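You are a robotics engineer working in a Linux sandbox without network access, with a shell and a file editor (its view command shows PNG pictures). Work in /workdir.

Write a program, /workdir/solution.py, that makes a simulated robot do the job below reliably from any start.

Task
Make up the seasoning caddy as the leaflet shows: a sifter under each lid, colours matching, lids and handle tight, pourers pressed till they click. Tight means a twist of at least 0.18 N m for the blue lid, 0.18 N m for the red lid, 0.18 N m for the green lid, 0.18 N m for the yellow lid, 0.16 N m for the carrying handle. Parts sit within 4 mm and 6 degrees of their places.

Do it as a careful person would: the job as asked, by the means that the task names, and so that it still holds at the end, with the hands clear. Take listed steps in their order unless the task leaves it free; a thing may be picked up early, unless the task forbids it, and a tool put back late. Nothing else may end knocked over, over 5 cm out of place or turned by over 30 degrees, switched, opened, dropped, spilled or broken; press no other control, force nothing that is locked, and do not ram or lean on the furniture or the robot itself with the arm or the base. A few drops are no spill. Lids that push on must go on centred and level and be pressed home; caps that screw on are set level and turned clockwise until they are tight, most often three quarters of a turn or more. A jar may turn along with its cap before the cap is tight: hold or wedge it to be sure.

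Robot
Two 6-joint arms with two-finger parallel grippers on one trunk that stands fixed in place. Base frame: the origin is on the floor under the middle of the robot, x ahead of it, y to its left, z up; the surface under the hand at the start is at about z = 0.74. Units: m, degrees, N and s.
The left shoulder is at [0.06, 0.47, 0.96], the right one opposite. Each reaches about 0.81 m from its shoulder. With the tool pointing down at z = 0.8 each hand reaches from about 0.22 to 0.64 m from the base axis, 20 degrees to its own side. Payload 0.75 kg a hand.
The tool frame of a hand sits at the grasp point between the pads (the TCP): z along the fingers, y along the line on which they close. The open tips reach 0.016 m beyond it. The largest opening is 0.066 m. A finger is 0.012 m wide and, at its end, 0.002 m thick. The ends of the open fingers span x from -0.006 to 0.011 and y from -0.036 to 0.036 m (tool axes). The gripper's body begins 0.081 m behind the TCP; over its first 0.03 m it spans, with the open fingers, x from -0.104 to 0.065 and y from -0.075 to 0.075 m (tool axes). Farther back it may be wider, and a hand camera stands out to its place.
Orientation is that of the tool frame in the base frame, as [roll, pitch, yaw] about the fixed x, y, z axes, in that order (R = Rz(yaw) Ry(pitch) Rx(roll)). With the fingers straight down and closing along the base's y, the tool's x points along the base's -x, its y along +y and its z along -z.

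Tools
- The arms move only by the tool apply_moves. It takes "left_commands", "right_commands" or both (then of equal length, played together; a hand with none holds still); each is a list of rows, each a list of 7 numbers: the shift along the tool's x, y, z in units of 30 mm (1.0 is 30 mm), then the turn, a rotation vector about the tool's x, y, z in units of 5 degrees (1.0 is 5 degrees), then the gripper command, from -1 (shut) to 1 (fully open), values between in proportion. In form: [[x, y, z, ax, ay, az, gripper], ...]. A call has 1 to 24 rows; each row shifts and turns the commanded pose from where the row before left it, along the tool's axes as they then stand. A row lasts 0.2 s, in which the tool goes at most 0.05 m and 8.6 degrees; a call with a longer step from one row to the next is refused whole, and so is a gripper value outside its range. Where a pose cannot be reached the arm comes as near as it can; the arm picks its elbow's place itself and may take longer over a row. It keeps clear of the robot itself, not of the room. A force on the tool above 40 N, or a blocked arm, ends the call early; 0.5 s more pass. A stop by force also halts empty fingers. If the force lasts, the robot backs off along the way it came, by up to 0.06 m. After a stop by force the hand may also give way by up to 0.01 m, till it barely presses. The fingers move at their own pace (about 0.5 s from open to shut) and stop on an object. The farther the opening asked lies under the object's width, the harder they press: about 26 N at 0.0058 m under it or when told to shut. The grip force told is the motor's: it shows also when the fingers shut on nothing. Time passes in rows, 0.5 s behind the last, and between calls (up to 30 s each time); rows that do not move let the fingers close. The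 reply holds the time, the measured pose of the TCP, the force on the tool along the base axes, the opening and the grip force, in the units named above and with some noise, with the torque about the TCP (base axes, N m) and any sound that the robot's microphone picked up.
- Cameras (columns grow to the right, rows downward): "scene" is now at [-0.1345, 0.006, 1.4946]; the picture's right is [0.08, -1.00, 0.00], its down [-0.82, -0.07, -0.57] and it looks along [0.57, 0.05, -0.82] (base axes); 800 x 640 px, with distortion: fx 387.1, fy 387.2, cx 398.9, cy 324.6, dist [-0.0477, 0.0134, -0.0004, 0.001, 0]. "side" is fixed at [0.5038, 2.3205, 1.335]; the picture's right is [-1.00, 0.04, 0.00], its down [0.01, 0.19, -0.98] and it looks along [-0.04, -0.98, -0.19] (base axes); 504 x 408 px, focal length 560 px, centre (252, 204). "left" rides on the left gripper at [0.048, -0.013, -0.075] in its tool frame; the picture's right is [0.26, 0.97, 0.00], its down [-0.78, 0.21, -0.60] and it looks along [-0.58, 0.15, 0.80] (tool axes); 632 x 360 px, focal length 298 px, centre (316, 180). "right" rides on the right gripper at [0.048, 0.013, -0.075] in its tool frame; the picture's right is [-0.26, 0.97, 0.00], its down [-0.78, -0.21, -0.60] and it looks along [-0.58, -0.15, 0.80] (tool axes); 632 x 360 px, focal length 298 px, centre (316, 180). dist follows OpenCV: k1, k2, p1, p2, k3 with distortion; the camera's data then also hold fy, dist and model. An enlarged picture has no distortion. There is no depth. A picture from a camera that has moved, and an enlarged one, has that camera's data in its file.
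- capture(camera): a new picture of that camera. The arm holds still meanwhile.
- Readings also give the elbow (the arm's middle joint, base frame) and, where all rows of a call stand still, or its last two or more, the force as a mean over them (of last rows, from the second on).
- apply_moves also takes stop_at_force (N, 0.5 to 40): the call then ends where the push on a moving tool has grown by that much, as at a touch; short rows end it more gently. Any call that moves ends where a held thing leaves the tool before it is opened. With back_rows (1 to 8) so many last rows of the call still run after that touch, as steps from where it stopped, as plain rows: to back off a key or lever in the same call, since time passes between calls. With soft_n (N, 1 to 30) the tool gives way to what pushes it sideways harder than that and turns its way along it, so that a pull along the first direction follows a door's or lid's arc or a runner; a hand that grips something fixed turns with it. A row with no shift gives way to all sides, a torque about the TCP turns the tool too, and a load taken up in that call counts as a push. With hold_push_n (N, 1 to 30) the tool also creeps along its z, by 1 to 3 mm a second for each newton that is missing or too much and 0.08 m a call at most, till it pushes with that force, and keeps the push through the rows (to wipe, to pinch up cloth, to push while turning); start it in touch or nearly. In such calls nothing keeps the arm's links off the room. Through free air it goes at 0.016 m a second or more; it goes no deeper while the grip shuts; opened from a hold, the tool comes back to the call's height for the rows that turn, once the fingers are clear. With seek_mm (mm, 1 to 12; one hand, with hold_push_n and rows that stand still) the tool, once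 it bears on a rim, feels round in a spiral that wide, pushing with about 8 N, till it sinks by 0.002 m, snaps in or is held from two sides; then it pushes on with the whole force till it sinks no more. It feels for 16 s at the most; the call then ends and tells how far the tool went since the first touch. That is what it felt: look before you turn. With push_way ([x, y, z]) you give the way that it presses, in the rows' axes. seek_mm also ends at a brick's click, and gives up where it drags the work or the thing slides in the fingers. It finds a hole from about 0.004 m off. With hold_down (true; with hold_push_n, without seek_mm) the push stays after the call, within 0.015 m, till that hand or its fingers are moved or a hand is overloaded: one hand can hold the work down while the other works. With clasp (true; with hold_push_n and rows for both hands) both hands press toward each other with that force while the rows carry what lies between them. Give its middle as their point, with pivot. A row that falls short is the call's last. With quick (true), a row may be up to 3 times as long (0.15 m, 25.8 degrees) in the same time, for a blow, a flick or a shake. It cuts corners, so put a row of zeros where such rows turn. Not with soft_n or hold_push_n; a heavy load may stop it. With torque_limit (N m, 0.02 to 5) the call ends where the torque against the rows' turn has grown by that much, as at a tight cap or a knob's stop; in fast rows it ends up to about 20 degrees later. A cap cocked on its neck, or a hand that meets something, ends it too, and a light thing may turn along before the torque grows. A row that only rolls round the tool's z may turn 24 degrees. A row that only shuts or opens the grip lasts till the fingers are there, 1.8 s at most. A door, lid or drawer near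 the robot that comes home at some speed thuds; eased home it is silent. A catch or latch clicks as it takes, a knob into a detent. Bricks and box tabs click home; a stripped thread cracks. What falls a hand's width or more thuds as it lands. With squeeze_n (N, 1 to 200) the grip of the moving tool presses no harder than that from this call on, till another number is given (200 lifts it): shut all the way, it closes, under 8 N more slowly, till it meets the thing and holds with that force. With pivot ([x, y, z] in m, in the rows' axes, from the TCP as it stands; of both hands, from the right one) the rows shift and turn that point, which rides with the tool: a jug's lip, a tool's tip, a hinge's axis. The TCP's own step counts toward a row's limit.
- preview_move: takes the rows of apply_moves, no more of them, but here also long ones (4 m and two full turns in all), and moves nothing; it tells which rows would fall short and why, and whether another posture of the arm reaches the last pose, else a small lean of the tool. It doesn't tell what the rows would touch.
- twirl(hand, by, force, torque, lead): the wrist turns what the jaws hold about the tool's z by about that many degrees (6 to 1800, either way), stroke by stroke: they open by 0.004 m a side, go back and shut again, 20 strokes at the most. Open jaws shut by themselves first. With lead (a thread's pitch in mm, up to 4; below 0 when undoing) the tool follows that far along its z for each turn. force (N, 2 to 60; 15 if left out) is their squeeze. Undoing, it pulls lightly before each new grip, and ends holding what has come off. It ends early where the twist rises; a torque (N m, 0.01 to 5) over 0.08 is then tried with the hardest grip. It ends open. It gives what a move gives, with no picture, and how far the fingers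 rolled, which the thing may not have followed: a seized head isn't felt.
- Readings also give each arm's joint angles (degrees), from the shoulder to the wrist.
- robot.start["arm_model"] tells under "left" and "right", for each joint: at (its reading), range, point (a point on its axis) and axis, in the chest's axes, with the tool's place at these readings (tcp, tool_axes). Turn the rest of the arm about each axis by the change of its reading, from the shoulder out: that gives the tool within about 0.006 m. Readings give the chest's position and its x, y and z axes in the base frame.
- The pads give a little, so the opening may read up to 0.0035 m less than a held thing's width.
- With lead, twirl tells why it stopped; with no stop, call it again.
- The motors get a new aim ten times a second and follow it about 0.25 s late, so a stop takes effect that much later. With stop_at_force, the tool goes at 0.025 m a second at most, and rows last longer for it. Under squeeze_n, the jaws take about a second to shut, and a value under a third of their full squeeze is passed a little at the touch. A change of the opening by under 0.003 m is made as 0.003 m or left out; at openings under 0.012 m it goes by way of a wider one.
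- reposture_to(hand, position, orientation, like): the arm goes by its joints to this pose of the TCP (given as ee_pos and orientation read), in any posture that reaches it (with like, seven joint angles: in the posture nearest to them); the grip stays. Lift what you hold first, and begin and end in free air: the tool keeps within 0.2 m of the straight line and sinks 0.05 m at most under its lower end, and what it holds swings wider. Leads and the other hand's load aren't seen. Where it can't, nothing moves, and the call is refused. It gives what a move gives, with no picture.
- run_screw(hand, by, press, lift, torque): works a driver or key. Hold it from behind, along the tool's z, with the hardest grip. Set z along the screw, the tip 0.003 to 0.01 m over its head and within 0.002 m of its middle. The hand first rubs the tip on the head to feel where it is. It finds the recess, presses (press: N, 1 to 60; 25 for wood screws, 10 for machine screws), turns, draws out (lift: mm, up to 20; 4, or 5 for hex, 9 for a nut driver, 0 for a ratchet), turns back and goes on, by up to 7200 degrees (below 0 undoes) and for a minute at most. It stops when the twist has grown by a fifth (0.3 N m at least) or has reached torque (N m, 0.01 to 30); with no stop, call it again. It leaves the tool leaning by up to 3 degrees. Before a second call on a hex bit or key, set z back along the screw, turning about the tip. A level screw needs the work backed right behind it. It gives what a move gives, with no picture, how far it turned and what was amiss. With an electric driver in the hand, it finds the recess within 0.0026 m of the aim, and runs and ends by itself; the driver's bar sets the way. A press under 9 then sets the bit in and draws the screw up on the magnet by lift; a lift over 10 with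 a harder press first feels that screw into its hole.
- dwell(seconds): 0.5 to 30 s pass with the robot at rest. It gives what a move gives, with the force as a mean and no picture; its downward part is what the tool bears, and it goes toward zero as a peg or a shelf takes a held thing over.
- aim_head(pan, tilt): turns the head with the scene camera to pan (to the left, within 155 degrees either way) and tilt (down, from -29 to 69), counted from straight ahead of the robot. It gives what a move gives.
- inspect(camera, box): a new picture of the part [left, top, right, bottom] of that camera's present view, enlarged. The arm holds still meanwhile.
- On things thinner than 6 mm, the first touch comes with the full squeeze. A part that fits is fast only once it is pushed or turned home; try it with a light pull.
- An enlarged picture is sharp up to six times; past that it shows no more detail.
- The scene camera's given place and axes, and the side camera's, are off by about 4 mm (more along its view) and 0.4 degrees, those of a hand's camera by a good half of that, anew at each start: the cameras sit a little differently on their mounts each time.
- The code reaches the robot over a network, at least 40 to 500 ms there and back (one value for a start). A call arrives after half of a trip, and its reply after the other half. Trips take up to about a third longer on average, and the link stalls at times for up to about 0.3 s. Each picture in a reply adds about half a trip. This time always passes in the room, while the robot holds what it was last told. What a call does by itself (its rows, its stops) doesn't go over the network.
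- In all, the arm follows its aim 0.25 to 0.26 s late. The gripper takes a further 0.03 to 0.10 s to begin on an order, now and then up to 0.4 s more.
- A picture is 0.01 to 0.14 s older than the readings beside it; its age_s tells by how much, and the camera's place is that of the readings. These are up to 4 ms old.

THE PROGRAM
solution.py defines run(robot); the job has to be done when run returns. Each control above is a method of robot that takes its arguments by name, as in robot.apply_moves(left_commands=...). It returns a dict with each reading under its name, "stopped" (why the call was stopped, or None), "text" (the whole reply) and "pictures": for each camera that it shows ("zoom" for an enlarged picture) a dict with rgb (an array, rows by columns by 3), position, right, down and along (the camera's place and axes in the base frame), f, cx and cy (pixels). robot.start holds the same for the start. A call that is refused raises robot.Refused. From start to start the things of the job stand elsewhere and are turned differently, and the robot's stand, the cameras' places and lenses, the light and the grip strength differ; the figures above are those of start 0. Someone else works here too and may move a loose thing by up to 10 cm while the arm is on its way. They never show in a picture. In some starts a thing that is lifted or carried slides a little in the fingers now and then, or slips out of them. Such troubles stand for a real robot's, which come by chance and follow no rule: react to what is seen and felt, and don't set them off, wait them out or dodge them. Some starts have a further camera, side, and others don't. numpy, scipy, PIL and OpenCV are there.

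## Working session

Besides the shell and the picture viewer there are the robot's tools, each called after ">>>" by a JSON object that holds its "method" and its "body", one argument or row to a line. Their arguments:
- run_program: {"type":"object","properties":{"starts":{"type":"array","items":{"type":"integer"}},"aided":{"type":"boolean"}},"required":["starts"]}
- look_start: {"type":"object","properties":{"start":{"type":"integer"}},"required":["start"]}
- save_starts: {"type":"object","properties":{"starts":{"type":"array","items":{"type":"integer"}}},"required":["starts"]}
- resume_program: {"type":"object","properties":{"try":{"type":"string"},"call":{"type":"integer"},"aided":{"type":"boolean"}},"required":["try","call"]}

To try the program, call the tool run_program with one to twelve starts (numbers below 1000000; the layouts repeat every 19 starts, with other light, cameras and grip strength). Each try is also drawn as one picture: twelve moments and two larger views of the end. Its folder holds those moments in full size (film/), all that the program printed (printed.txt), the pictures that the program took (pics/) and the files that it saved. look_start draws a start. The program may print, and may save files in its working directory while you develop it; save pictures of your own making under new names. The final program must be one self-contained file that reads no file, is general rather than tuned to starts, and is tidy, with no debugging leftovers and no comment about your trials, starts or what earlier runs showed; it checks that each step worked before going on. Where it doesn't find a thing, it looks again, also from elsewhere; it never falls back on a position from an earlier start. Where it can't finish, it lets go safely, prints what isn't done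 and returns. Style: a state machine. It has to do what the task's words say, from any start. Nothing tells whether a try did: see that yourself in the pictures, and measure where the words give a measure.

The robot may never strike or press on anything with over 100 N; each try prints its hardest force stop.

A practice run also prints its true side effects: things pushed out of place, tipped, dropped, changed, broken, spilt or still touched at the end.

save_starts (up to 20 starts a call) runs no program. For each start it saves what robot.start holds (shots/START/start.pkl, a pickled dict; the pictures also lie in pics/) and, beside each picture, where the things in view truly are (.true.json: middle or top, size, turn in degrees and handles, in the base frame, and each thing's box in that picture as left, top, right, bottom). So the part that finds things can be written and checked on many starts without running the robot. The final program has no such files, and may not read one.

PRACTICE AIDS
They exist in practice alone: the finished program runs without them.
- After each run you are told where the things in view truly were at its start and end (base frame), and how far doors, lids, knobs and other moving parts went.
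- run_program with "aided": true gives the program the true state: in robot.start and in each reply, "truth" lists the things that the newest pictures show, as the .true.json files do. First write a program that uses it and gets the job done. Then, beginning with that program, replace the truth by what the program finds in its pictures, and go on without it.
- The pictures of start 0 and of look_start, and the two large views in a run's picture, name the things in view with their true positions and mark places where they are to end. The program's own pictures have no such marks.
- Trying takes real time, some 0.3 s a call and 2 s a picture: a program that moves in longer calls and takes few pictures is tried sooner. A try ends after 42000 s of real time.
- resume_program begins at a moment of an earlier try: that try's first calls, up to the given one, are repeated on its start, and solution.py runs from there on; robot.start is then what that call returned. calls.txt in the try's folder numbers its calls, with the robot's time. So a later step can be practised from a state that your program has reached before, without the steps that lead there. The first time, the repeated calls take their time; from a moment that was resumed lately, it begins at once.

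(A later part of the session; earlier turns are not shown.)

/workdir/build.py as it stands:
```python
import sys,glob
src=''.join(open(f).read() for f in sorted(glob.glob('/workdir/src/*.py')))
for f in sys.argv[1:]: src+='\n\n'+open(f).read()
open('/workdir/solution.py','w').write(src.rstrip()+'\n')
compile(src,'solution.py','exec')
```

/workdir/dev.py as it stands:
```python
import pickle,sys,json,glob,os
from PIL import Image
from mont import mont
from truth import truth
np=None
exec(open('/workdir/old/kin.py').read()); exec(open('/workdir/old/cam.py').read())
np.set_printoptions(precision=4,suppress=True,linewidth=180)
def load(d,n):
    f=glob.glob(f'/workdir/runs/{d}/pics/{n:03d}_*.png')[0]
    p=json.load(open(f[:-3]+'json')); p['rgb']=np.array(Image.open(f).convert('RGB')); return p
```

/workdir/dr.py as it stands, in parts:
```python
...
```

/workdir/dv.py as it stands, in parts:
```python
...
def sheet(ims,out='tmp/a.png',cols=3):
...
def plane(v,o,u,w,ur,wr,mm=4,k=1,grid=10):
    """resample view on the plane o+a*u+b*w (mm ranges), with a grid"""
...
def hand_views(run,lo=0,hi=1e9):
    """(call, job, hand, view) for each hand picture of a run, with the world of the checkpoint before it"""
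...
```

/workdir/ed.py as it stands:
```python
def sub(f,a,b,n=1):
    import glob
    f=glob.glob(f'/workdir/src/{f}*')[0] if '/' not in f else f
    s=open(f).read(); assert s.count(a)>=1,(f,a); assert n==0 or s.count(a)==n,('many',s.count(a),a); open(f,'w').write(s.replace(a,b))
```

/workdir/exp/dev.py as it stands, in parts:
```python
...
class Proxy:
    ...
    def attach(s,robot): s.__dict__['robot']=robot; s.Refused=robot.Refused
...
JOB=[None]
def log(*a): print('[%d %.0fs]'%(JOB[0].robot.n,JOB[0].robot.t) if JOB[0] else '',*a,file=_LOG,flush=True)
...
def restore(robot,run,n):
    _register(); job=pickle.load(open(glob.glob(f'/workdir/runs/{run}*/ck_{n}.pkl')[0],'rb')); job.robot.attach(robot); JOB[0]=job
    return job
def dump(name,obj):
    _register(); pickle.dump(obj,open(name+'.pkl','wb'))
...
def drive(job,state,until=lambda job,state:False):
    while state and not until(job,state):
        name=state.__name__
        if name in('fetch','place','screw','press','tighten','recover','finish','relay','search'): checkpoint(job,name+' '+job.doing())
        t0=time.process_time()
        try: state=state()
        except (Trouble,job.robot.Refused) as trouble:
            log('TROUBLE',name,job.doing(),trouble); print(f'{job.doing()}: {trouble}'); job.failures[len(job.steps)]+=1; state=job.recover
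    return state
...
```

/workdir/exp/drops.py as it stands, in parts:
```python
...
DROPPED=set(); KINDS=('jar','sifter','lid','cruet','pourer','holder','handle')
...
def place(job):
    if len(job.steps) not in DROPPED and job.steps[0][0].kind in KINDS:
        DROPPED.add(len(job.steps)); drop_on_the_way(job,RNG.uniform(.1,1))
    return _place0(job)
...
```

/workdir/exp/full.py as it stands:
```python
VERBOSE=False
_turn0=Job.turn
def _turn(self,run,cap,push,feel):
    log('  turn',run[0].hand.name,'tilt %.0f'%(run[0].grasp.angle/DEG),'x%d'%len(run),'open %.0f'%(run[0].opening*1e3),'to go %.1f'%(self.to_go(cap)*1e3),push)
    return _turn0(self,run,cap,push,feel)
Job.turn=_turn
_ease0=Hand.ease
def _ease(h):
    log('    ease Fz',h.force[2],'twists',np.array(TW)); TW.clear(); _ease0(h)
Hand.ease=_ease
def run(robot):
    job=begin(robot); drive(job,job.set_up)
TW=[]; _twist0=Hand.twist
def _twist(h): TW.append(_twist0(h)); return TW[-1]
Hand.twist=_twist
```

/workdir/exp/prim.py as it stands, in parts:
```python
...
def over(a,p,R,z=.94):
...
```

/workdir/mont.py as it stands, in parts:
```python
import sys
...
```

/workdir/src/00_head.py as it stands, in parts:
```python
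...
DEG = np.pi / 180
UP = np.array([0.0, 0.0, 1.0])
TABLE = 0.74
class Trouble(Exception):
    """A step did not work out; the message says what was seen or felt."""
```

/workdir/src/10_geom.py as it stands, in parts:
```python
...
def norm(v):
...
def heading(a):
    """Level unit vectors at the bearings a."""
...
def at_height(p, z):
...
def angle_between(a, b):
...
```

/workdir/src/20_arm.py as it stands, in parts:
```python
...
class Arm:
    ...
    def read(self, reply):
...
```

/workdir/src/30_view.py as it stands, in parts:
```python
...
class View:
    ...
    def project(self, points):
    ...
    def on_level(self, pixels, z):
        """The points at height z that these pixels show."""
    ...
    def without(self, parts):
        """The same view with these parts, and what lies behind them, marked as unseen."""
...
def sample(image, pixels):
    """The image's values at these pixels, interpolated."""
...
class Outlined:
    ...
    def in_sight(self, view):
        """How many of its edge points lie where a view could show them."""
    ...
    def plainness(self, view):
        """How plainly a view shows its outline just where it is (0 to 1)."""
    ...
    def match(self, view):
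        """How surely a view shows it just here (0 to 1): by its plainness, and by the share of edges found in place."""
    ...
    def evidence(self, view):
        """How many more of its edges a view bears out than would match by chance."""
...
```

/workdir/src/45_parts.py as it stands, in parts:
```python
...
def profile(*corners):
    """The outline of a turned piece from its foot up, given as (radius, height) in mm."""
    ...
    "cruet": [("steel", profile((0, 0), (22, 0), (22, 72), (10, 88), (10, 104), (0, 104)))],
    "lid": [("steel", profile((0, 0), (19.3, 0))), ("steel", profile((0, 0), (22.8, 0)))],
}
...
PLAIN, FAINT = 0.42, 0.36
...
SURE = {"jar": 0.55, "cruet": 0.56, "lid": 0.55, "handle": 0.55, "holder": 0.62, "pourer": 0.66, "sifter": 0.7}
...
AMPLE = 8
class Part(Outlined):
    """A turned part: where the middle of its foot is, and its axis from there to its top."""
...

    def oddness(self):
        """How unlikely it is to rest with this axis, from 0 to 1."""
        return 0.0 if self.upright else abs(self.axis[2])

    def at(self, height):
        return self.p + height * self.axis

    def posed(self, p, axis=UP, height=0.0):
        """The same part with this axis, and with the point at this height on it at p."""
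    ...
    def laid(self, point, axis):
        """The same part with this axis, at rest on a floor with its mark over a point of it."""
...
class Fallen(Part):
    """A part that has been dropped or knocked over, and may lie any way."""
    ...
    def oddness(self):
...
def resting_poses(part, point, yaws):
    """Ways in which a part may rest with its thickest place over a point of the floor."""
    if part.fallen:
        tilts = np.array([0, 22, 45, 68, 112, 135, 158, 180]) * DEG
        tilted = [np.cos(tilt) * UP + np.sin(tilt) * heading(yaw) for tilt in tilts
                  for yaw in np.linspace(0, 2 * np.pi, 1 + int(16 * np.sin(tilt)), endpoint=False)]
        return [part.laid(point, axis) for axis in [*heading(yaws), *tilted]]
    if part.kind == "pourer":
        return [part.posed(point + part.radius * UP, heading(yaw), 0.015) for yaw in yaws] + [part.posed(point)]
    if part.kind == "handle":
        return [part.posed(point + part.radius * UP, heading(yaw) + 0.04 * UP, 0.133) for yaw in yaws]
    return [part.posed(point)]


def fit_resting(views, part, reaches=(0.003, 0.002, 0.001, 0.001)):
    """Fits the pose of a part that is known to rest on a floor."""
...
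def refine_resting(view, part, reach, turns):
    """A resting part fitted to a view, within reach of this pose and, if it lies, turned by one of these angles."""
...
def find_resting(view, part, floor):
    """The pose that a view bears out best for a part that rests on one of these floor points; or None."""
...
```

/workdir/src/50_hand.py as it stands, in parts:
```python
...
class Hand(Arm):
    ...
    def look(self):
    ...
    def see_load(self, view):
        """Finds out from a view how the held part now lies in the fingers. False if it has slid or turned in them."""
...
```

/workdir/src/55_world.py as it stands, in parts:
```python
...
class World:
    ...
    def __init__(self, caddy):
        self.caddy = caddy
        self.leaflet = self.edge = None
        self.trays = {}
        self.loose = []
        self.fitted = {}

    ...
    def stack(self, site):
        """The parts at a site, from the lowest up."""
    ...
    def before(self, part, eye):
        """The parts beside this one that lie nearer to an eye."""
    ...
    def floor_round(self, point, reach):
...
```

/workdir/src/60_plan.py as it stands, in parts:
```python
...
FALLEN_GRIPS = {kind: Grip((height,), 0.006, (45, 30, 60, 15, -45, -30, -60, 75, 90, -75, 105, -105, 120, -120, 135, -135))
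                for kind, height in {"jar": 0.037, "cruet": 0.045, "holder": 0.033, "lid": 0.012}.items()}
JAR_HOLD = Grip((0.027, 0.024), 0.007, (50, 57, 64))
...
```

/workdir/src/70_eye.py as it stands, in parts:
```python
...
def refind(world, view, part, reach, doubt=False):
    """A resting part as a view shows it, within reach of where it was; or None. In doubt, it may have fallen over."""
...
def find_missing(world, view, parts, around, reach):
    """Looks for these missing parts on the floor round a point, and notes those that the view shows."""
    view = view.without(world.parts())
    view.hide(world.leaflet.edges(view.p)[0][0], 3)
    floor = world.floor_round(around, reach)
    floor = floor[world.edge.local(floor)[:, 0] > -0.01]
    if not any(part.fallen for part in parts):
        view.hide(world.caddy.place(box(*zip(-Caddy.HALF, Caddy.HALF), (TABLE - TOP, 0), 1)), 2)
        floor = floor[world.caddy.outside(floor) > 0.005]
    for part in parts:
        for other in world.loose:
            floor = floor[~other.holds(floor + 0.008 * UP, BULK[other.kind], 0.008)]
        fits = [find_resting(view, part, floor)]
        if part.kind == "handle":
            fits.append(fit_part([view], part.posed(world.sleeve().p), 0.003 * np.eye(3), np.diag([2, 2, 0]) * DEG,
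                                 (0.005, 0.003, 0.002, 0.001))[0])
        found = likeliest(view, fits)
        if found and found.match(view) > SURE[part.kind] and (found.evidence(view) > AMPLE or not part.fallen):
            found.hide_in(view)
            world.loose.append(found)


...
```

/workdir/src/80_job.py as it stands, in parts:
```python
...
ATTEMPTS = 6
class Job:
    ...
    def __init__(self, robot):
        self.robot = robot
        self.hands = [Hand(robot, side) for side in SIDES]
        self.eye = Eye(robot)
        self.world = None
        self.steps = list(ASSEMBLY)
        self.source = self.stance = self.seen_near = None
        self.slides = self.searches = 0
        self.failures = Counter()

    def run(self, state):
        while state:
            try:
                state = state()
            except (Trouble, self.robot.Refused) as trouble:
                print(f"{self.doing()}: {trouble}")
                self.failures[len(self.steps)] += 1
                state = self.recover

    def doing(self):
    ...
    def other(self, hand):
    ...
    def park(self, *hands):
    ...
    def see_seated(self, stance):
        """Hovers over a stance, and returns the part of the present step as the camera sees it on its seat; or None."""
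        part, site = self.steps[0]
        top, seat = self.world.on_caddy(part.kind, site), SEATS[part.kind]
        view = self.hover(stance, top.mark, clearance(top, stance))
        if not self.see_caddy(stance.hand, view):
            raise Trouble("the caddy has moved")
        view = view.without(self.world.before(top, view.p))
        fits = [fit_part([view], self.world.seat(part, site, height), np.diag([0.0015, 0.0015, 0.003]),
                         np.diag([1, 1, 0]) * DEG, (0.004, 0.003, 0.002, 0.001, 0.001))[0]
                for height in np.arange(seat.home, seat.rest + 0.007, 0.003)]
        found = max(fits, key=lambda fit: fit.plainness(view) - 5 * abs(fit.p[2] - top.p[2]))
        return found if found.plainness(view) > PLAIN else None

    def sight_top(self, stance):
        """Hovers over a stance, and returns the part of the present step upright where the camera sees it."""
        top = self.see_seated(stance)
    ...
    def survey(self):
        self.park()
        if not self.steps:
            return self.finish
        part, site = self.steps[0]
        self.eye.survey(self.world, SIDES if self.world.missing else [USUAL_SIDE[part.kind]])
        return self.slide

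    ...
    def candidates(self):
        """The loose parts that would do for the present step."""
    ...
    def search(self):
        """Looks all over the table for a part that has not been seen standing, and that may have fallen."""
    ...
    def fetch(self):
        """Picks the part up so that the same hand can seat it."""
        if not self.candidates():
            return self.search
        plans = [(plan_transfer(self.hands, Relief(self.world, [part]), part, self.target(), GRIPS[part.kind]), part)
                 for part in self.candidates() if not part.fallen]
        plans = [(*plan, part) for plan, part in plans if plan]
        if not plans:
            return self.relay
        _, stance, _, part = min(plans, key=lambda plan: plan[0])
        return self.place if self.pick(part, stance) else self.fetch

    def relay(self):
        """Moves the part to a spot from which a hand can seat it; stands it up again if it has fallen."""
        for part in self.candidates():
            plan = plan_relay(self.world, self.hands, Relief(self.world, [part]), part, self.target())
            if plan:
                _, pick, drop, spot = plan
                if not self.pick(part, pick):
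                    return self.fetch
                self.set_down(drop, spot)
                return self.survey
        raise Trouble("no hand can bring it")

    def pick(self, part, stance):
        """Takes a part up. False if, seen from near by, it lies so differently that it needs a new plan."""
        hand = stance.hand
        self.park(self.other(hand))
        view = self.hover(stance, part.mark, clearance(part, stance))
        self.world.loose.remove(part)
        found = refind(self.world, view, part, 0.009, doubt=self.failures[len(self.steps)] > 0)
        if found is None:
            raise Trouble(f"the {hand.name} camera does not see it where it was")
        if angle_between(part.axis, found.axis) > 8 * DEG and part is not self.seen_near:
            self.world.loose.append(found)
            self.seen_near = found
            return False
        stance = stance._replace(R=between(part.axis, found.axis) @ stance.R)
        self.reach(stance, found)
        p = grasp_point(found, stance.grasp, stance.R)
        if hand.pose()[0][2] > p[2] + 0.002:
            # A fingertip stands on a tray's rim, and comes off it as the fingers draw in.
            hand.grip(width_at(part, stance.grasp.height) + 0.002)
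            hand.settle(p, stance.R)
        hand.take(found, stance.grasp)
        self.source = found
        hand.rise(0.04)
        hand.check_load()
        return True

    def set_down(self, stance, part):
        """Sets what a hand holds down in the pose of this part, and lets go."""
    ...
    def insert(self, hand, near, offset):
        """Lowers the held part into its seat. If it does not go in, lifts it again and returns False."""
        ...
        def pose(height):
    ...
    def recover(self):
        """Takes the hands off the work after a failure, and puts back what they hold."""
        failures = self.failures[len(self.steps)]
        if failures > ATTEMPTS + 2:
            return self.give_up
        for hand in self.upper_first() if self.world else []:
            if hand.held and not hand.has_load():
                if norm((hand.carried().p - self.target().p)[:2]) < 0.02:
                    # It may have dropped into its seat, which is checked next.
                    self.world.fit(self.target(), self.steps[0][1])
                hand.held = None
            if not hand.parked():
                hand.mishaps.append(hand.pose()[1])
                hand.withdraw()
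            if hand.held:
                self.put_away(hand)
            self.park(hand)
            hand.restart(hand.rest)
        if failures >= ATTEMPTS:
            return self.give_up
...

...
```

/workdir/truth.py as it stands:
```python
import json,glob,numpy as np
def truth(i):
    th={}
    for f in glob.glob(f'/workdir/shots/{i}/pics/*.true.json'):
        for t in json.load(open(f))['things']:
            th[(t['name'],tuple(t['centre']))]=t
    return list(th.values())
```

```bash
cd /workdir && python3 dr.py 050 | cut -c1-200 | head -70; python3 dr.py 051 | cut -c1-200 | head -70
```

```text
== runs/050_start2
== runs/051_start11
ok   red jar 127 L(387 278 763 t90) F >up 
ok   green jar 206 L(469 202 763 t90) F >up 
FAIL sifter red jar 375 L(422 -113 749 t180) !check:sit in its seat !place:go into its seat >up !place:go into its seat >up !place:go into its seat >up !place:go into its seat >up 
ok   sifter green jar 778 L(560 -427 745 t180) !place:go into its seat >up 
ok   blue lid 972 L(324 -46 764 t90) !check:sit in its seat F !relay:for the left hand F !relay:for the right hand F >lying >up 
FAIL red lid 1135 L(482 -24 763 t142) F !relay:hand can bring it " " " " 
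ok   black cruet 1278 L(352 257 761 t91) F >up 
ok   orange cruet 1347 L(566 362 766 t90) F >up 
ok   orange pourer 1469 L(454 316 753 t87) !check:sit in its seat 
FAIL holder F !relay:hand can bring it " " " " " 
FAIL handle >up 1597 !relay:0.0 mm, not 14.0 !relay:hand can bring it " " " 
== runs/051_start17
ok   blue jar 79 L(268 6 786 t72) !check:sit in its seat F >up 
ok   red jar 179 L(410 325 779 t0) !fetch:it where it was 
ok   green jar 239 L(407 44 801 t0) F >up 
ok   yellow jar 313 L(496 251 767 t90) F >up !relay:for the left hand >up 
FAIL sifter yellow jar 544 L(528 -212 753 t25) F !relay:hand can bring it " " " " 
ok   blue lid 597 L(293 -84 751 t180) !check:sit in its seat >lying >up 
FAIL black pourer 989 L(428 136 753 t103) !check:sit in its seat !relay:hand can bring it " " " 
ok   holder 1102 L(471 97 796 t0) !check:sit in its seat F >up 
== runs/051_start6
ok   blue jar 97 L(428 143 801 t0) !fetch:it where it was F >up 
ok   red jar 183 L(541 344 767 t90) L(445 389 779 t0) L(538 457 779 t0) F >lying >up 
ok   green jar 275 L(495 286 782 t11) F >up 
ok   yellow jar 348 L(538 348 767 t90) F >up 
FAIL sifter yellow jar 555 L(406 -168 755 t162) F >up !place:cannot reach its seat >up !place:go into its seat >up !place:left hand cannot reach >up !place:go into its seat >up !place:go into its seat
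== runs/051_start8
ok   blue jar 80 L(347 224 767 t90) F >lying !relay:now the measured one F >lying >up 
FAIL red jar 203 L(307 4 789 t90) !check:sit in its seat F !relay:hand can bring it " " " 
FAIL sifter yellow jar 430 L(402 -132 745 t0) !check:sit in its seat " F !relay:hand can bring it " " 
FAIL yellow lid 739 L(525 -204 751 t0) !check:sit in its seat !search:nowhere to be seen F >up F !relay:for the right hand F >up F >up !search:nowhere to be seen F >up !search:nowhere to be seen 
ok   black cruet 1114 L(472 303 765 t91) F >up 
FAIL orange pourer !search:nowhere to be seen " " " " " 
FAIL holder 1551 L(664 386 755 t90) F !relay:for the left hand F >lying !relay:for the left hand F !relay:for the left hand F !relay:for the left hand F !relay:for the left hand 
ok   handle >up 1732 L(354 121 776 t103) !check:sit in its seat " >up Traceback (most recent call last):
  File "/workdir/dr.py", line 7, in <module>
    elif 'LANDED' in l: m=re.search(r'\[([-\d., ]+)\] (\d+)$',l.strip()); c=[float(x) for x in m[1].split(',')]; line+='L(%.0f %.0f %.0f t%s) '%(*[1e3*x for x in c],m[2])
                                                                                               ~^^^
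TypeError: 'NoneType' object is not subscriptable
```

```bash
cd /workdir && grep -h -B3 "no free way" runs/051_start8/dev.log runs/051_start11/dev.log runs/051_start17/dev.log runs/052_start63/dev.log runs/052_start84/dev.log | cut -c1-170 | grep -v "^--" | head -60; grep -n "^def d\|^def " t8.py
```

```text
[901 2270s] checkpoint fetch yellow lid 246MB
[901 2270s] checkpoint relay yellow lid 246MB
[903 2302s]   refind yellow lid [-0.27 -1.67 -0.75] turn 164 plain 0.89 
[903 2302s] TROUBLE relay yellow lid no free way for the right hand
[1570 4443s] checkpoint fetch holder 266MB
[1570 4443s] checkpoint relay holder 266MB
[1572 4453s]   refind holder [ 2.33  0.25 -3.94] turn 170 plain 0.78 TRUE-est [-6.6 -0.2  2.1] tilt 90/85
[1572 4453s] TROUBLE relay holder no free way for the left hand
[1618 4594s] checkpoint fetch holder 266MB
[1618 4594s] checkpoint relay holder 266MB
[1621 4610s]   refind holder [ -1.73 -11.18  -2.5 ] turn 177 plain 0.74 TRUE-est [-3.1 13.8  0.5] tilt 90/95
[1621 4610s] TROUBLE relay holder no free way for the left hand
[1637 4661s] checkpoint fetch holder 266MB
[1637 4661s] checkpoint relay holder 266MB
[1640 4674s]   refind holder [ 0.75  1.65 -2.55] turn 173 plain 0.81 TRUE-est [-5.2  0.8  0.9] tilt 90/89
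[1640 4674s] TROUBLE relay holder no free way for the left hand
[1665 4764s] checkpoint fetch holder 266MB
[1665 4764s] checkpoint relay holder 266MB
[1668 4780s]   refind holder [ 0.89  1.69 -2.13] turn 169 plain 0.68 TRUE-est [-5.5  0.9  0.6] tilt 90/87
[1668 4780s] TROUBLE relay holder no free way for the left hand
[1684 4832s] checkpoint fetch holder 266MB
[1684 4832s] checkpoint relay holder 266MB
[1687 4848s]   refind holder [1.3  3.88 4.63] turn 165 plain 0.52 TRUE-est [-4.1  1.6 -3.4] tilt 90/93
[1687 4848s] TROUBLE relay holder no free way for the left hand
[1013 1607s] checkpoint fetch blue lid 232MB
[1013 1607s] checkpoint relay blue lid 232MB
[1015 1639s]   refind blue lid [ 0.98  0.25 -0.3 ] turn 179 plain 0.99 TRUE-est [-1.4 -3.9  1. ] tilt 90/90
[1015 1639s] TROUBLE relay blue lid no free way for the left hand
[1035 1713s] checkpoint fetch blue lid 232MB
[1035 1713s] checkpoint relay blue lid 232MB
[1038 1747s]   refind blue lid [ 1.16  0.88 -1.87] turn 179 plain 0.96 TRUE-est [-1.8 -4.4  2. ] tilt 90/90
[1038 1747s] TROUBLE relay blue lid no free way for the right hand
[330 791s] checkpoint relay yellow jar 225MB
[333 819s]   refind yellow jar [-3.15 -1.54  3.08] turn 2 plain 0.82 TRUE-est [1.1 0.3 1.1] tilt 90/91
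[338 831s]   set down yellow jar up ang 60 [575.15 500.   740.  ]
[338 831s] TROUBLE relay yellow jar no free way for the left hand
[619 1271s] checkpoint fetch green lid 227MB
[619 1271s] checkpoint relay green lid 227MB
[622 1292s]   refind green lid [-0.91 -0.43 -0.08] turn 179 plain 0.78 TRUE-est [  1.8 -11.8  -0.5] tilt 180/179
[622 1292s] TROUBLE relay green lid no free way for the left hand
[1104 2538s]   refind handle [  7.25 -15.69  41.86] turn 41 plain 0.52 
[1104 2538s] checkpoint fetch handle 223MB
[1104 2538s] checkpoint relay handle 223MB
[1104 2538s] TROUBLE relay handle no free way for the left hand
2:def d(s): return '%s%d/%.0f'%(s.hand.name[0],round(s.grasp.angle/DEG),s.cost)+('h%.0f'%(s.grasp.height*1e3) if HH else '')
4:def route(w,hand,part,a,b,tgt,others):
8:def dry(i,show=('jar','cruet','holder'),tight=False):
```

```bash
cd /workdir && cat > t83.py <<'E'
from dv import *
ims=[]
views=[(n,w,H,v) for n,w,H,v in hand_views('052_start93',219,300) if n in (220,228,242,272,263,289,295,299)]
guess=None
for n,w,H,v in views:
    if n==228: guess=v.on_level(np.array([188.,90]),TABLE+.01)
print(guess)
for n,w,H,v in views:
    f=Fallen('sifter','white').laid(at_height(guess,TABLE),-UP)
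    f=search(v,[f],.012,.0015)[0]; f=fit_resting([v],f)[0]
    if f.in_sight(v)<40: continue
    print(n,f.p*1e3,f.axis,'%.2f'%f.match(v))
    o=f.p; u=np.array([1.,0,0]); t=np.array([0,1.,0])
    ims.append(plane(v,o,u,t,(-28,28),(-28,28),mm=6,grid=100))
    R=np.arange(12,21,.5); ang=heading(np.arange(0,360,5)*DEG)
    print(np.round([sample(v.rgb,v.project(o+r*1e-3*ang)).mean() for r in R]))
sheet(ims,cols=6)
E
python3 t83.py
```

```text
[ 0.37 -0.08  0.75]
220 [375.39 -85.72 745.92] [-0.1   0.2  -0.98] 0.88
[154. 158. 162. 165. 167. 167. 165. 161. 158. 154. 151. 149. 148. 147. 146. 144. 142. 140.]
228 [376.87 -83.75 744.83] [-0.13  0.16 -0.98] 0.86
[155. 155. 158. 162. 165. 168. 171. 173. 172. 169. 165. 163. 163. 162. 162. 160. 160. 159.]
242 [372.7  -78.72 749.46] [-0.    0.02 -1.  ] 0.91
[139. 139. 140. 142. 145. 150. 155. 161. 167. 175. 184. 190. 189. 175. 147. 116.  94.  83.]
```

View /workdir/tmp/a.png

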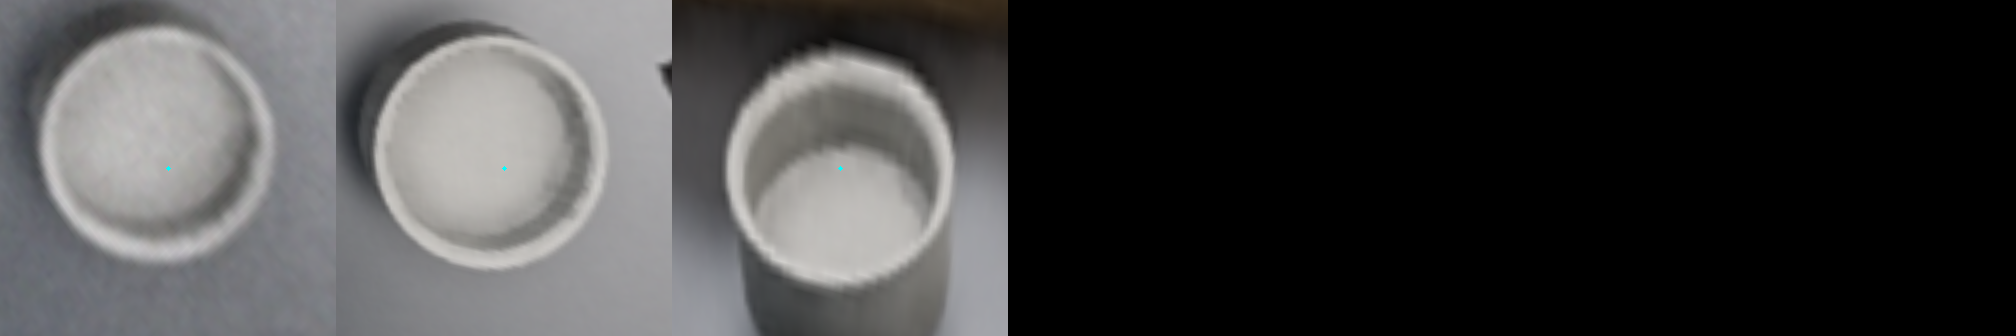

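```bash
cd /workdir && PYTHONPATH=. python3 - <<'E'
from ed import sub
sub('45','''    "lid": [("steel", profile((0, 0), (19.3, 0)))''','''    "sifter": [("steel", profile((0, 0), (16.2, 0))), (None, profile((0, 0), (18.5, 0)))],
    "lid": [("steel", profile((0, 0), (19.3, 0)))''')
sub('45','''    def oddness(self):
        return max(-self.axis[2], 0.0) if self.height > 2 * self.radius else 0.0
''','''    def oddness(self):
        if self.kind == "sifter":
            return 1 - abs(self.axis[2])
        return max(-self.axis[2], 0.0) if self.height > 2 * self.radius else 0.0

    def shows_in(self, view):
        return super().shows_in(view) and self.evidence(view) > AMPLE
''')
sub('45','''    def at(self, height):
        return self.p + height''','''    def shows_in(self, view):
        """Whether a view shows it just here surely enough for it to count as found."""
        return self.match(view) > SURE[self.kind]

    def at(self, height):
        return self.p + height''')
sub('70','''        if found and found.match(view) > SURE[part.kind] and (found.evidence(view) > AMPLE or not part.fallen):''','''        if found and found.shows_in(view):''')
sub('70','''        for other in world.loose:
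            floor = floor[~other.holds''','''        for other in world.loose + world.doubtful:
            floor = floor[~other.holds''')
sub('55','''        self.loose = []
''','''        self.loose, self.doubtful = [], []
''')
sub('60','''{"jar": 0.037, "cruet": 0.045, "holder": 0.033, "lid": 0.012}''','''{"jar": 0.037, "cruet": 0.045, "holder": 0.033, "lid": 0.012, "sifter": 0.005}''')
E
cat > t84.py <<'E'
from dv import *
import re
def judge(w,v,part):
    u=v.without(w.before(part,v.p))
    found=refine_resting(u,Part('sifter','white',part.p),.009,[0]); st=Fallen('sifter','white',found.p,found.axis)
    f=find_resting(u,st,w.floor_round(found.mark,.018)) or st
    return 'stand m%.2f e%3.0f | best tilt %3.0f d%2.0f m%.2f e%3.0f'%(st.match(u),st.evidence(u),np.arccos(f.axis[2])/DEG,norm(f.middle-st.middle)*1e3,f.match(u),f.evidence(u))
for n,w,H,v in hand_views('052_start93',219,243):
    if n in(220,228,242): print('UPSIDE',n,judge(w,v,Part('sifter','white',(.373,-.08,TABLE))))
for run in sys.argv[1:]:
    calls={int(m[1]):l for l in open(f'runs/{run}/dev.log') for m in [re.match(r'\[(\d+) \d+s\]   refind sifter \[',l)] if m}
    for n,w,H,v in hand_views(run,min(calls),max(calls)):
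        if n in calls:
            opts=[p for p in w.loose if p.kind=='sifter']
            if not opts: continue
            part=min(opts,key=lambda p:norm(p.p-H.pose()[0])); w.loose.remove(part)
            print(run,n,judge(w,v,Part('sifter','white',w.floor(part.middle))),calls[n].split('tilt')[-1].strip()[:8],flush=True)
E
python3 t84.py 051_start11 051_start6 051_start8 051_start17 047_start41 047_start49
```

```text
UPSIDE 220 stand m0.89 e 29 | best tilt 173 d 5 m0.81 e 30
UPSIDE 228 stand m0.85 e 27 | best tilt 178 d 1 m0.87 e 42
UPSIDE 242 stand m0.95 e 38 | best tilt 178 d 2 m0.86 e 41
051_start11 318 stand m0.92 e 34 | best tilt   1 d 1 m0.92 e 34 0/0
051_start11 343 stand m0.91 e 32 | best tilt   0 d 1 m0.89 e 31 0/0
051_start11 369 stand m0.87 e 28 | best tilt   0 d 1 m0.88 e 29 0/0
051_start11 413 stand m0.91 e 32 | best tilt 179 d 1 m0.94 e 50 180/0
051_start11 507 stand m0.87 e 29 | best tilt 179 d 0 m0.90 e 45 180/0
051_start11 595 stand m0.94 e 36 | best tilt 179 d 0 m0.87 e 41 [595 101
051_start11 683 stand m0.85 e 28 | best tilt 179 d 0 m0.81 e 34 180/0
051_start11 772 stand m0.96 e 35 | best tilt 179 d 0 m0.96 e 51 [772 121
051_start11 793 stand m0.96 e 35 | best tilt 159 d 1 m0.97 e 53 180/0
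051_start11 888 stand m0.94 e 36 | best tilt 179 d 0 m0.85 e 39 [888 136
051_start11 915 stand m0.88 e 31 | best tilt   1 d 2 m0.88 e 30 0/0
051_start11 940 stand m0.88 e 31 | best tilt   1 d 1 m0.89 e 31 0/0
051_start6 414 stand m0.85 e 27 | best tilt   1 d 1 m0.88 e 30 0/0
051_start6 451 stand m0.88 e 29 | best tilt   0 d 1 m0.88 e 29 0/0
051_start6 475 stand m0.91 e 31 | best tilt   0 d 1 m0.90 e 31 0/0
051_start6 501 stand m0.89 e 31 | best tilt   0 d 0 m0.90 e 32 0/0
051_start6 525 stand m0.89 e 32 | best tilt   1 d 1 m0.90 e 32 0/0
051_start6 548 stand m0.89 e 31 | best tilt   1 d 1 m0.89 e 31 0/0
051_start6 575 stand m0.61 e  6 | best tilt 131 d 6 m0.78 e 29 159/17
051_start6 605 stand m0.87 e 29 | best tilt 179 d 0 m0.88 e 44 [605 130
051_start6 671 stand m0.77 e 20 | best tilt 178 d 0 m0.80 e 33 180/0
051_start6 771 stand m0.88 e 31 | best tilt 179 d 1 m0.91 e 48 [771 150
051_start6 808 stand m0.96 e 35 | best tilt 165 d 1 m0.96 e 52 180/0
051_start6 895 stand m0.89 e 30 | best tilt 165 d 1 m0.93 e 47 [895 167
051_start8 341 stand m0.92 e 34 | best tilt   1 d 1 m0.93 e 34 0/0
051_start8 373 stand m0.92 e 33 | best tilt   1 d 1 m0.93 e 34 0/0
051_start8 396 stand m0.89 e 30 | best tilt   0 d 1 m0.89 e 30 0/0
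051_start8 424 stand m0.86 e 28 | best tilt   0 d 1 m0.86 e 28 0/0
051_start8 447 stand m0.90 e 32 | best tilt   0 d 1 m0.89 e 31 0/0
051_start8 491 stand m0.92 e 34 | best tilt   1 d 1 m0.92 e 34 0/0
051_start17 383 stand m0.91 e 33 | best tilt   1 d 1 m0.92 e 33 0/0
051_start17 404 stand m0.94 e 35 | best tilt   1 d 1 m0.94 e 35 0/0
051_start17 434 stand m0.94 e 35 | best tilt   0 d 0 m0.93 e 34 0/0
051_start17 456 stand m0.95 e 36 | best tilt   1 d 1 m0.95 e 36 0/0
051_start17 485 stand m0.91 e 32 | best tilt   0 d 1 m0.92 e 32 0/0
051_start17 509 stand m0.91 e 32 | best tilt   1 d 1 m0.92 e 33 0/0
051_start17 537 stand m0.88 e 30 | best tilt   1 d 1 m0.87 e 29 0/0
051_start17 563 stand m0.40 e-14 | best tilt 105 d25 m0.73 e 24 [563 128
047_start41 181 stand m0.91 e 32 | best tilt   1 d 1 m0.91 e 32 0/0
047_start41 206 stand m0.91 e 32 | best tilt   0 d 1 m0.90 e 31 0/0
047_start41 232 stand m0.90 e 32 | best tilt   1 d 1 m0.90 e 32 0/0
047_start41 261 stand m0.88 e 31 | best tilt   1 d 1 m0.90 e 32 0/0
047_start49 173 stand m0.86 e 28 | best tilt   0 d 1 m0.88 e 29 0/0
047_start49 199 stand m0.87 e 29 | best tilt   0 d 1 m0.87 e 29 0/0
047_start49 226 stand m0.86 e 28 | best tilt   1 d 1 m0.86 e 28 0/0
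047_start49 250 stand m0.89 e 31 | best tilt   1 d 1 m0.88 e 31 0/0
```

```bash
cd /workdir && PYTHONPATH=. python3 - <<'E'
from ed import sub
sub('45','''            return 1 - abs(self.axis[2])
''','''            return norm(self.axis[:2])
''')
sub('45','''    "sifter": [("steel", profile((0, 0), (16.2, 0))), (None, profile((0, 0), (18.5, 0)))],
''','''    "sifter": [("steel", profile((0, 0), (16.2, 0))), (None, profile((0, 0), (18.5, 0))),
               ("steel", profile((1.3, 9.8), (0, 9.8)))],
''')
E
sed -i "s/    return 'stand m%.2f e%3.0f | best/    g=fit_resting([u],st.laid(w.floor(st.middle),-UP))[0]\n    return 'flip e%3.0f '%g.evidence(u)+'stand m%.2f e%3.0f | best/" t84.py; python3 t84.py 051_start11 051_start6 051_start17 047_start49 | cut -c5-
```

```text
DE 220 flip e 36 stand m0.83 e 28 | best tilt 173 d 5 m0.81 e 30
DE 228 flip e 42 stand m0.74 e 20 | best tilt 178 d 1 m0.87 e 42
DE 242 flip e 41 stand m0.88 e 36 | best tilt 178 d 2 m0.86 e 41
start11 318 flip e 21 stand m0.93 e 40 | best tilt   1 d 1 m0.92 e 39 0/0
start11 343 flip e 20 stand m0.91 e 37 | best tilt   0 d 1 m0.89 e 36 0/0
start11 369 flip e 19 stand m0.89 e 34 | best tilt   0 d 1 m0.90 e 36 0/0
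start11 413 flip e 50 stand m0.80 e 26 | best tilt 179 d 1 m0.94 e 50 180/0
start11 507 flip e 45 stand m0.77 e 23 | best tilt 179 d 0 m0.90 e 45 180/0
start11 595 flip e 41 stand m0.87 e 34 | best tilt 179 d 0 m0.87 e 41 [595 101
start11 683 flip e 34 stand m0.83 e 30 | best tilt 179 d 0 m0.81 e 34 180/0
start11 772 flip e 51 stand m0.84 e 29 | best tilt 179 d 0 m0.96 e 51 [772 121
start11 793 flip e 52 stand m0.85 e 30 | best tilt 179 d 0 m0.96 e 51 180/0
start11 888 flip e 39 stand m0.89 e 36 | best tilt 179 d 0 m0.85 e 39 [888 136
start11 915 flip e 19 stand m0.89 e 36 | best tilt   1 d 2 m0.89 e 36 0/0
start11 940 flip e 24 stand m0.87 e 34 | best tilt   1 d 1 m0.86 e 33 0/0
start6 414 flip e 11 stand m0.86 e 32 | best tilt   1 d 1 m0.88 e 34 0/0
start6 451 flip e 12 stand m0.87 e 33 | best tilt   0 d 1 m0.87 e 33 0/0
start6 475 flip e 18 stand m0.92 e 38 | best tilt   0 d 1 m0.91 e 37 0/0
start6 501 flip e 15 stand m0.88 e 35 | best tilt   0 d 0 m0.88 e 35 0/0
start6 525 flip e 20 stand m0.91 e 38 | best tilt   1 d 1 m0.90 e 38 0/0
start6 548 flip e 24 stand m0.90 e 37 | best tilt   1 d 1 m0.90 e 38 0/0
start6 575 flip e 20 stand m0.54 e -1 | best tilt 165 d 2 m0.72 e 22 159/17
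start6 605 flip e 44 stand m0.79 e 25 | best tilt 179 d 0 m0.88 e 44 [605 130
start6 671 flip e 37 stand m0.73 e 19 | best tilt 178 d 0 m0.80 e 33 180/0
start6 771 flip e 48 stand m0.80 e 26 | best tilt 179 d 1 m0.91 e 48 [771 150
start6 808 flip e 51 stand m0.87 e 32 | best tilt 178 d 1 m0.95 e 50 180/0
start6 895 flip e 47 stand m0.78 e 23 | best tilt 178 d 1 m0.92 e 46 [895 167
start17 383 flip e 23 stand m0.92 e 39 | best tilt   1 d 1 m0.92 e 39 0/0
start17 404 flip e 21 stand m0.94 e 40 | best tilt   0 d 1 m0.94 e 40 0/0
start17 434 flip e 21 stand m0.95 e 41 | best tilt   0 d 0 m0.94 e 41 0/0
start17 456 flip e 23 stand m0.95 e 42 | best tilt   1 d 1 m0.95 e 41 0/0
start17 485 flip e 22 stand m0.92 e 38 | best tilt   0 d 1 m0.93 e 38 0/0
start17 509 flip e 23 stand m0.91 e 37 | best tilt   1 d 1 m0.91 e 38 0/0
start17 537 flip e 16 stand m0.88 e 35 | best tilt   1 d 1 m0.87 e 34 0/0
start17 563 flip e -3 stand m0.44 e-12 | best tilt  41 d 9 m0.78 e 25 [563 128
start49 173 flip e 13 stand m0.86 e 33 | best tilt   0 d 0 m0.88 e 34 0/0
start49 199 flip e 15 stand m0.89 e 35 | best tilt   0 d 1 m0.89 e 35 0/0
start49 226 flip e 12 stand m0.86 e 33 | best tilt   1 d 1 m0.87 e 34 0/0
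start49 250 flip e 20 stand m0.87 e 33 | best tilt   1 d 1 m0.86 e 33 0/0
```

```bash
cd /workdir && PYTHONPATH=. python3 - <<'E'
from ed import sub
sub('70','''    return found if found.plainness(view) > PLAIN else None


def find_missing''','''    return found if (found.shows_in(view) if found.fallen else found.plainness(view) > PLAIN) else None


def find_missing''')
sub('80','''        self.failures = Counter()

''','''        self.failures = Counter()
        self.shaken = False

''')
sub('80','''                self.failures[len(self.steps)] += 1
                state = self.recover
''','''                state = self.recover
''')
sub('80','''        failures = self.failures[len(self.steps)]
        if failures > ATTEMPTS + 2:''','''        self.failures[self.doing()] += 1
        failures, self.shaken = self.failures[self.doing()], True
        if failures > ATTEMPTS + 2:''')
sub('80','''                    self.park()
                    return self.fetch
        raise Trouble("it is nowhere to be seen")
''','''                    self.park()
                    return self.fetch
        self.world.doubtful = []
        raise Trouble("it is nowhere to be seen")
''')
sub('80','''            return self.search
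        plans =''','''            return self.search
        site = self.steps[0][1]
        under = self.world.stack(site)
        if self.shaken and under and all(norm((part.p - under[-1].p)[:2]) > 0.035 for part in self.candidates()):
            # After a failure, what the part goes on is checked once more.
            self.steps.insert(0, (under[-1], site))
            return self.check
        plans =''')
sub('80','''                self.set_down(drop, spot)
                return self.survey
        raise Trouble("no hand can bring it")
''','''                if part.fallen:
                    pick.hand.see_load(pick.hand.look())
                self.set_down(drop, spot)
                return self.survey
        # What no hand can take may be a look-alike, so the next search passes it over.
        self.world.doubtful += self.candidates()
        self.world.loose = [part for part in self.world.loose if part not in self.world.doubtful]
        raise Trouble("no hand can bring it")
''')
sub('80','''        found = refind(self.world, view, part, 0.009, doubt=self.failures[len(self.steps)] > 0)
''','''        found = refind(self.world, view, part, 0.009, doubt=any(part.kind in step for step in self.failures))
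''')
sub('80','''        if angle_between(part.axis, found.axis) > 8 * DEG and part is not self.seen_near:
            self.world.loose.append(found)
            self.seen_near = found
            return False
''','''        if angle_between(part.axis, found.axis) > (25 if part is self.seen_near else 8) * DEG:
            self.world.loose.append(found)
            if part is self.seen_near:
                raise Trouble("two looks at it do not agree")
            self.seen_near = found
            return False
''')
sub('80','''        self.searches = 0
        for hand in self.hands:
            hand.mishaps''','''        self.searches, self.shaken, self.world.doubtful = 0, False, []
        for hand in self.hands:
            hand.mishaps''')
E
sed -i 's/job.failures\[len(job.steps)\]+=1; //' exp/dev.py; grep -n "failures" exp/*.py | cut -c1-160; grep -n "failures" src/80*
```

```text
exp/drops.py:38:    log('DONE',job.doing(),'failures',job.failures[len(job.steps)]); job.steps.pop(0); job.searches=0
30:        self.failures = Counter()
250:        found = refind(self.world, view, part, 0.009, doubt=any(part.kind in step for step in self.failures))
475:        self.failures[self.doing()] += 1
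476:        failures, self.shaken = self.failures[self.doing()], True
477:        if failures > ATTEMPTS + 2:
492:        if failures >= ATTEMPTS:
```

```bash
cd /workdir && python3 - <<'E'
s=open('exp/drops.py').read()
s=s.replace("""    log('DONE',job.doing(),'failures',job.failures[len(job.steps)]); job.steps.pop(0); job.searches=0
""","""    log('DONE',job.doing(),'failures',job.failures[job.doing()]); job.steps.pop(0); job.searches,job.shaken,job.world.doubtful=0,False,[]
""")
s=s.replace("if len(job.steps) not in DROPPED and","if job.doing() not in DROPPED and").replace("DROPPED.add(len(job.steps))","DROPPED.add(job.doing())")
s=s.replace("job.searches=0\n    return job.survey\nJob.give_up","job.searches,job.shaken,job.world.doubtful=0,False,[]\n    return job.survey\nJob.give_up")
open('exp/drops.py','w').write(s)
s=open('exp/dev.py').read()
s=s.replace("job.robot.attach(robot); JOB[0]=job\n","job.robot.attach(robot); JOB[0]=job\n    job.__dict__.setdefault('shaken',False); job.world.__dict__.setdefault('doubtful',[])\n")
open('exp/dev.py','w').write(s)
E
tail -4 t71.py | cut -c1-250; time python3 t71.py 2>&1 | tail -30 | cut -c1-150
```

```text
            rows.append((part.kind,f.evidence(u)-max(st.evidence(u),0),angle_between(f.axis,found.axis)/DEG,st.evidence(u),run,n))
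for k in BULK:
    r=[x for x in rows if x[0]==k]
    if r: print(k,len(r),'standing ev min %.0f'%min(x[3] for x in r),'turned:',[(round(x[1]),round(x[2]),x[4][-2:],x[5]) for x in r if x[2]>20])
jar 20 standing ev min 16 turned: []
cruet 10 standing ev min 10 turned: []
holder 5 standing ev min 23 turned: []
sifter 20 standing ev min 33 turned: []
lid 20 standing ev min 24 turned: []
handle 7 standing ev min 6 turned: []
real	4m42.186s
user	4m39.256s
sys	0m1.178s
```

```bash
cd /workdir && python3 build.py exp/dev.py exp/full.py exp/drops.py && python3 -c "import ast;ast.parse(open('solution.py').read())"
```

```text
(no output)
```

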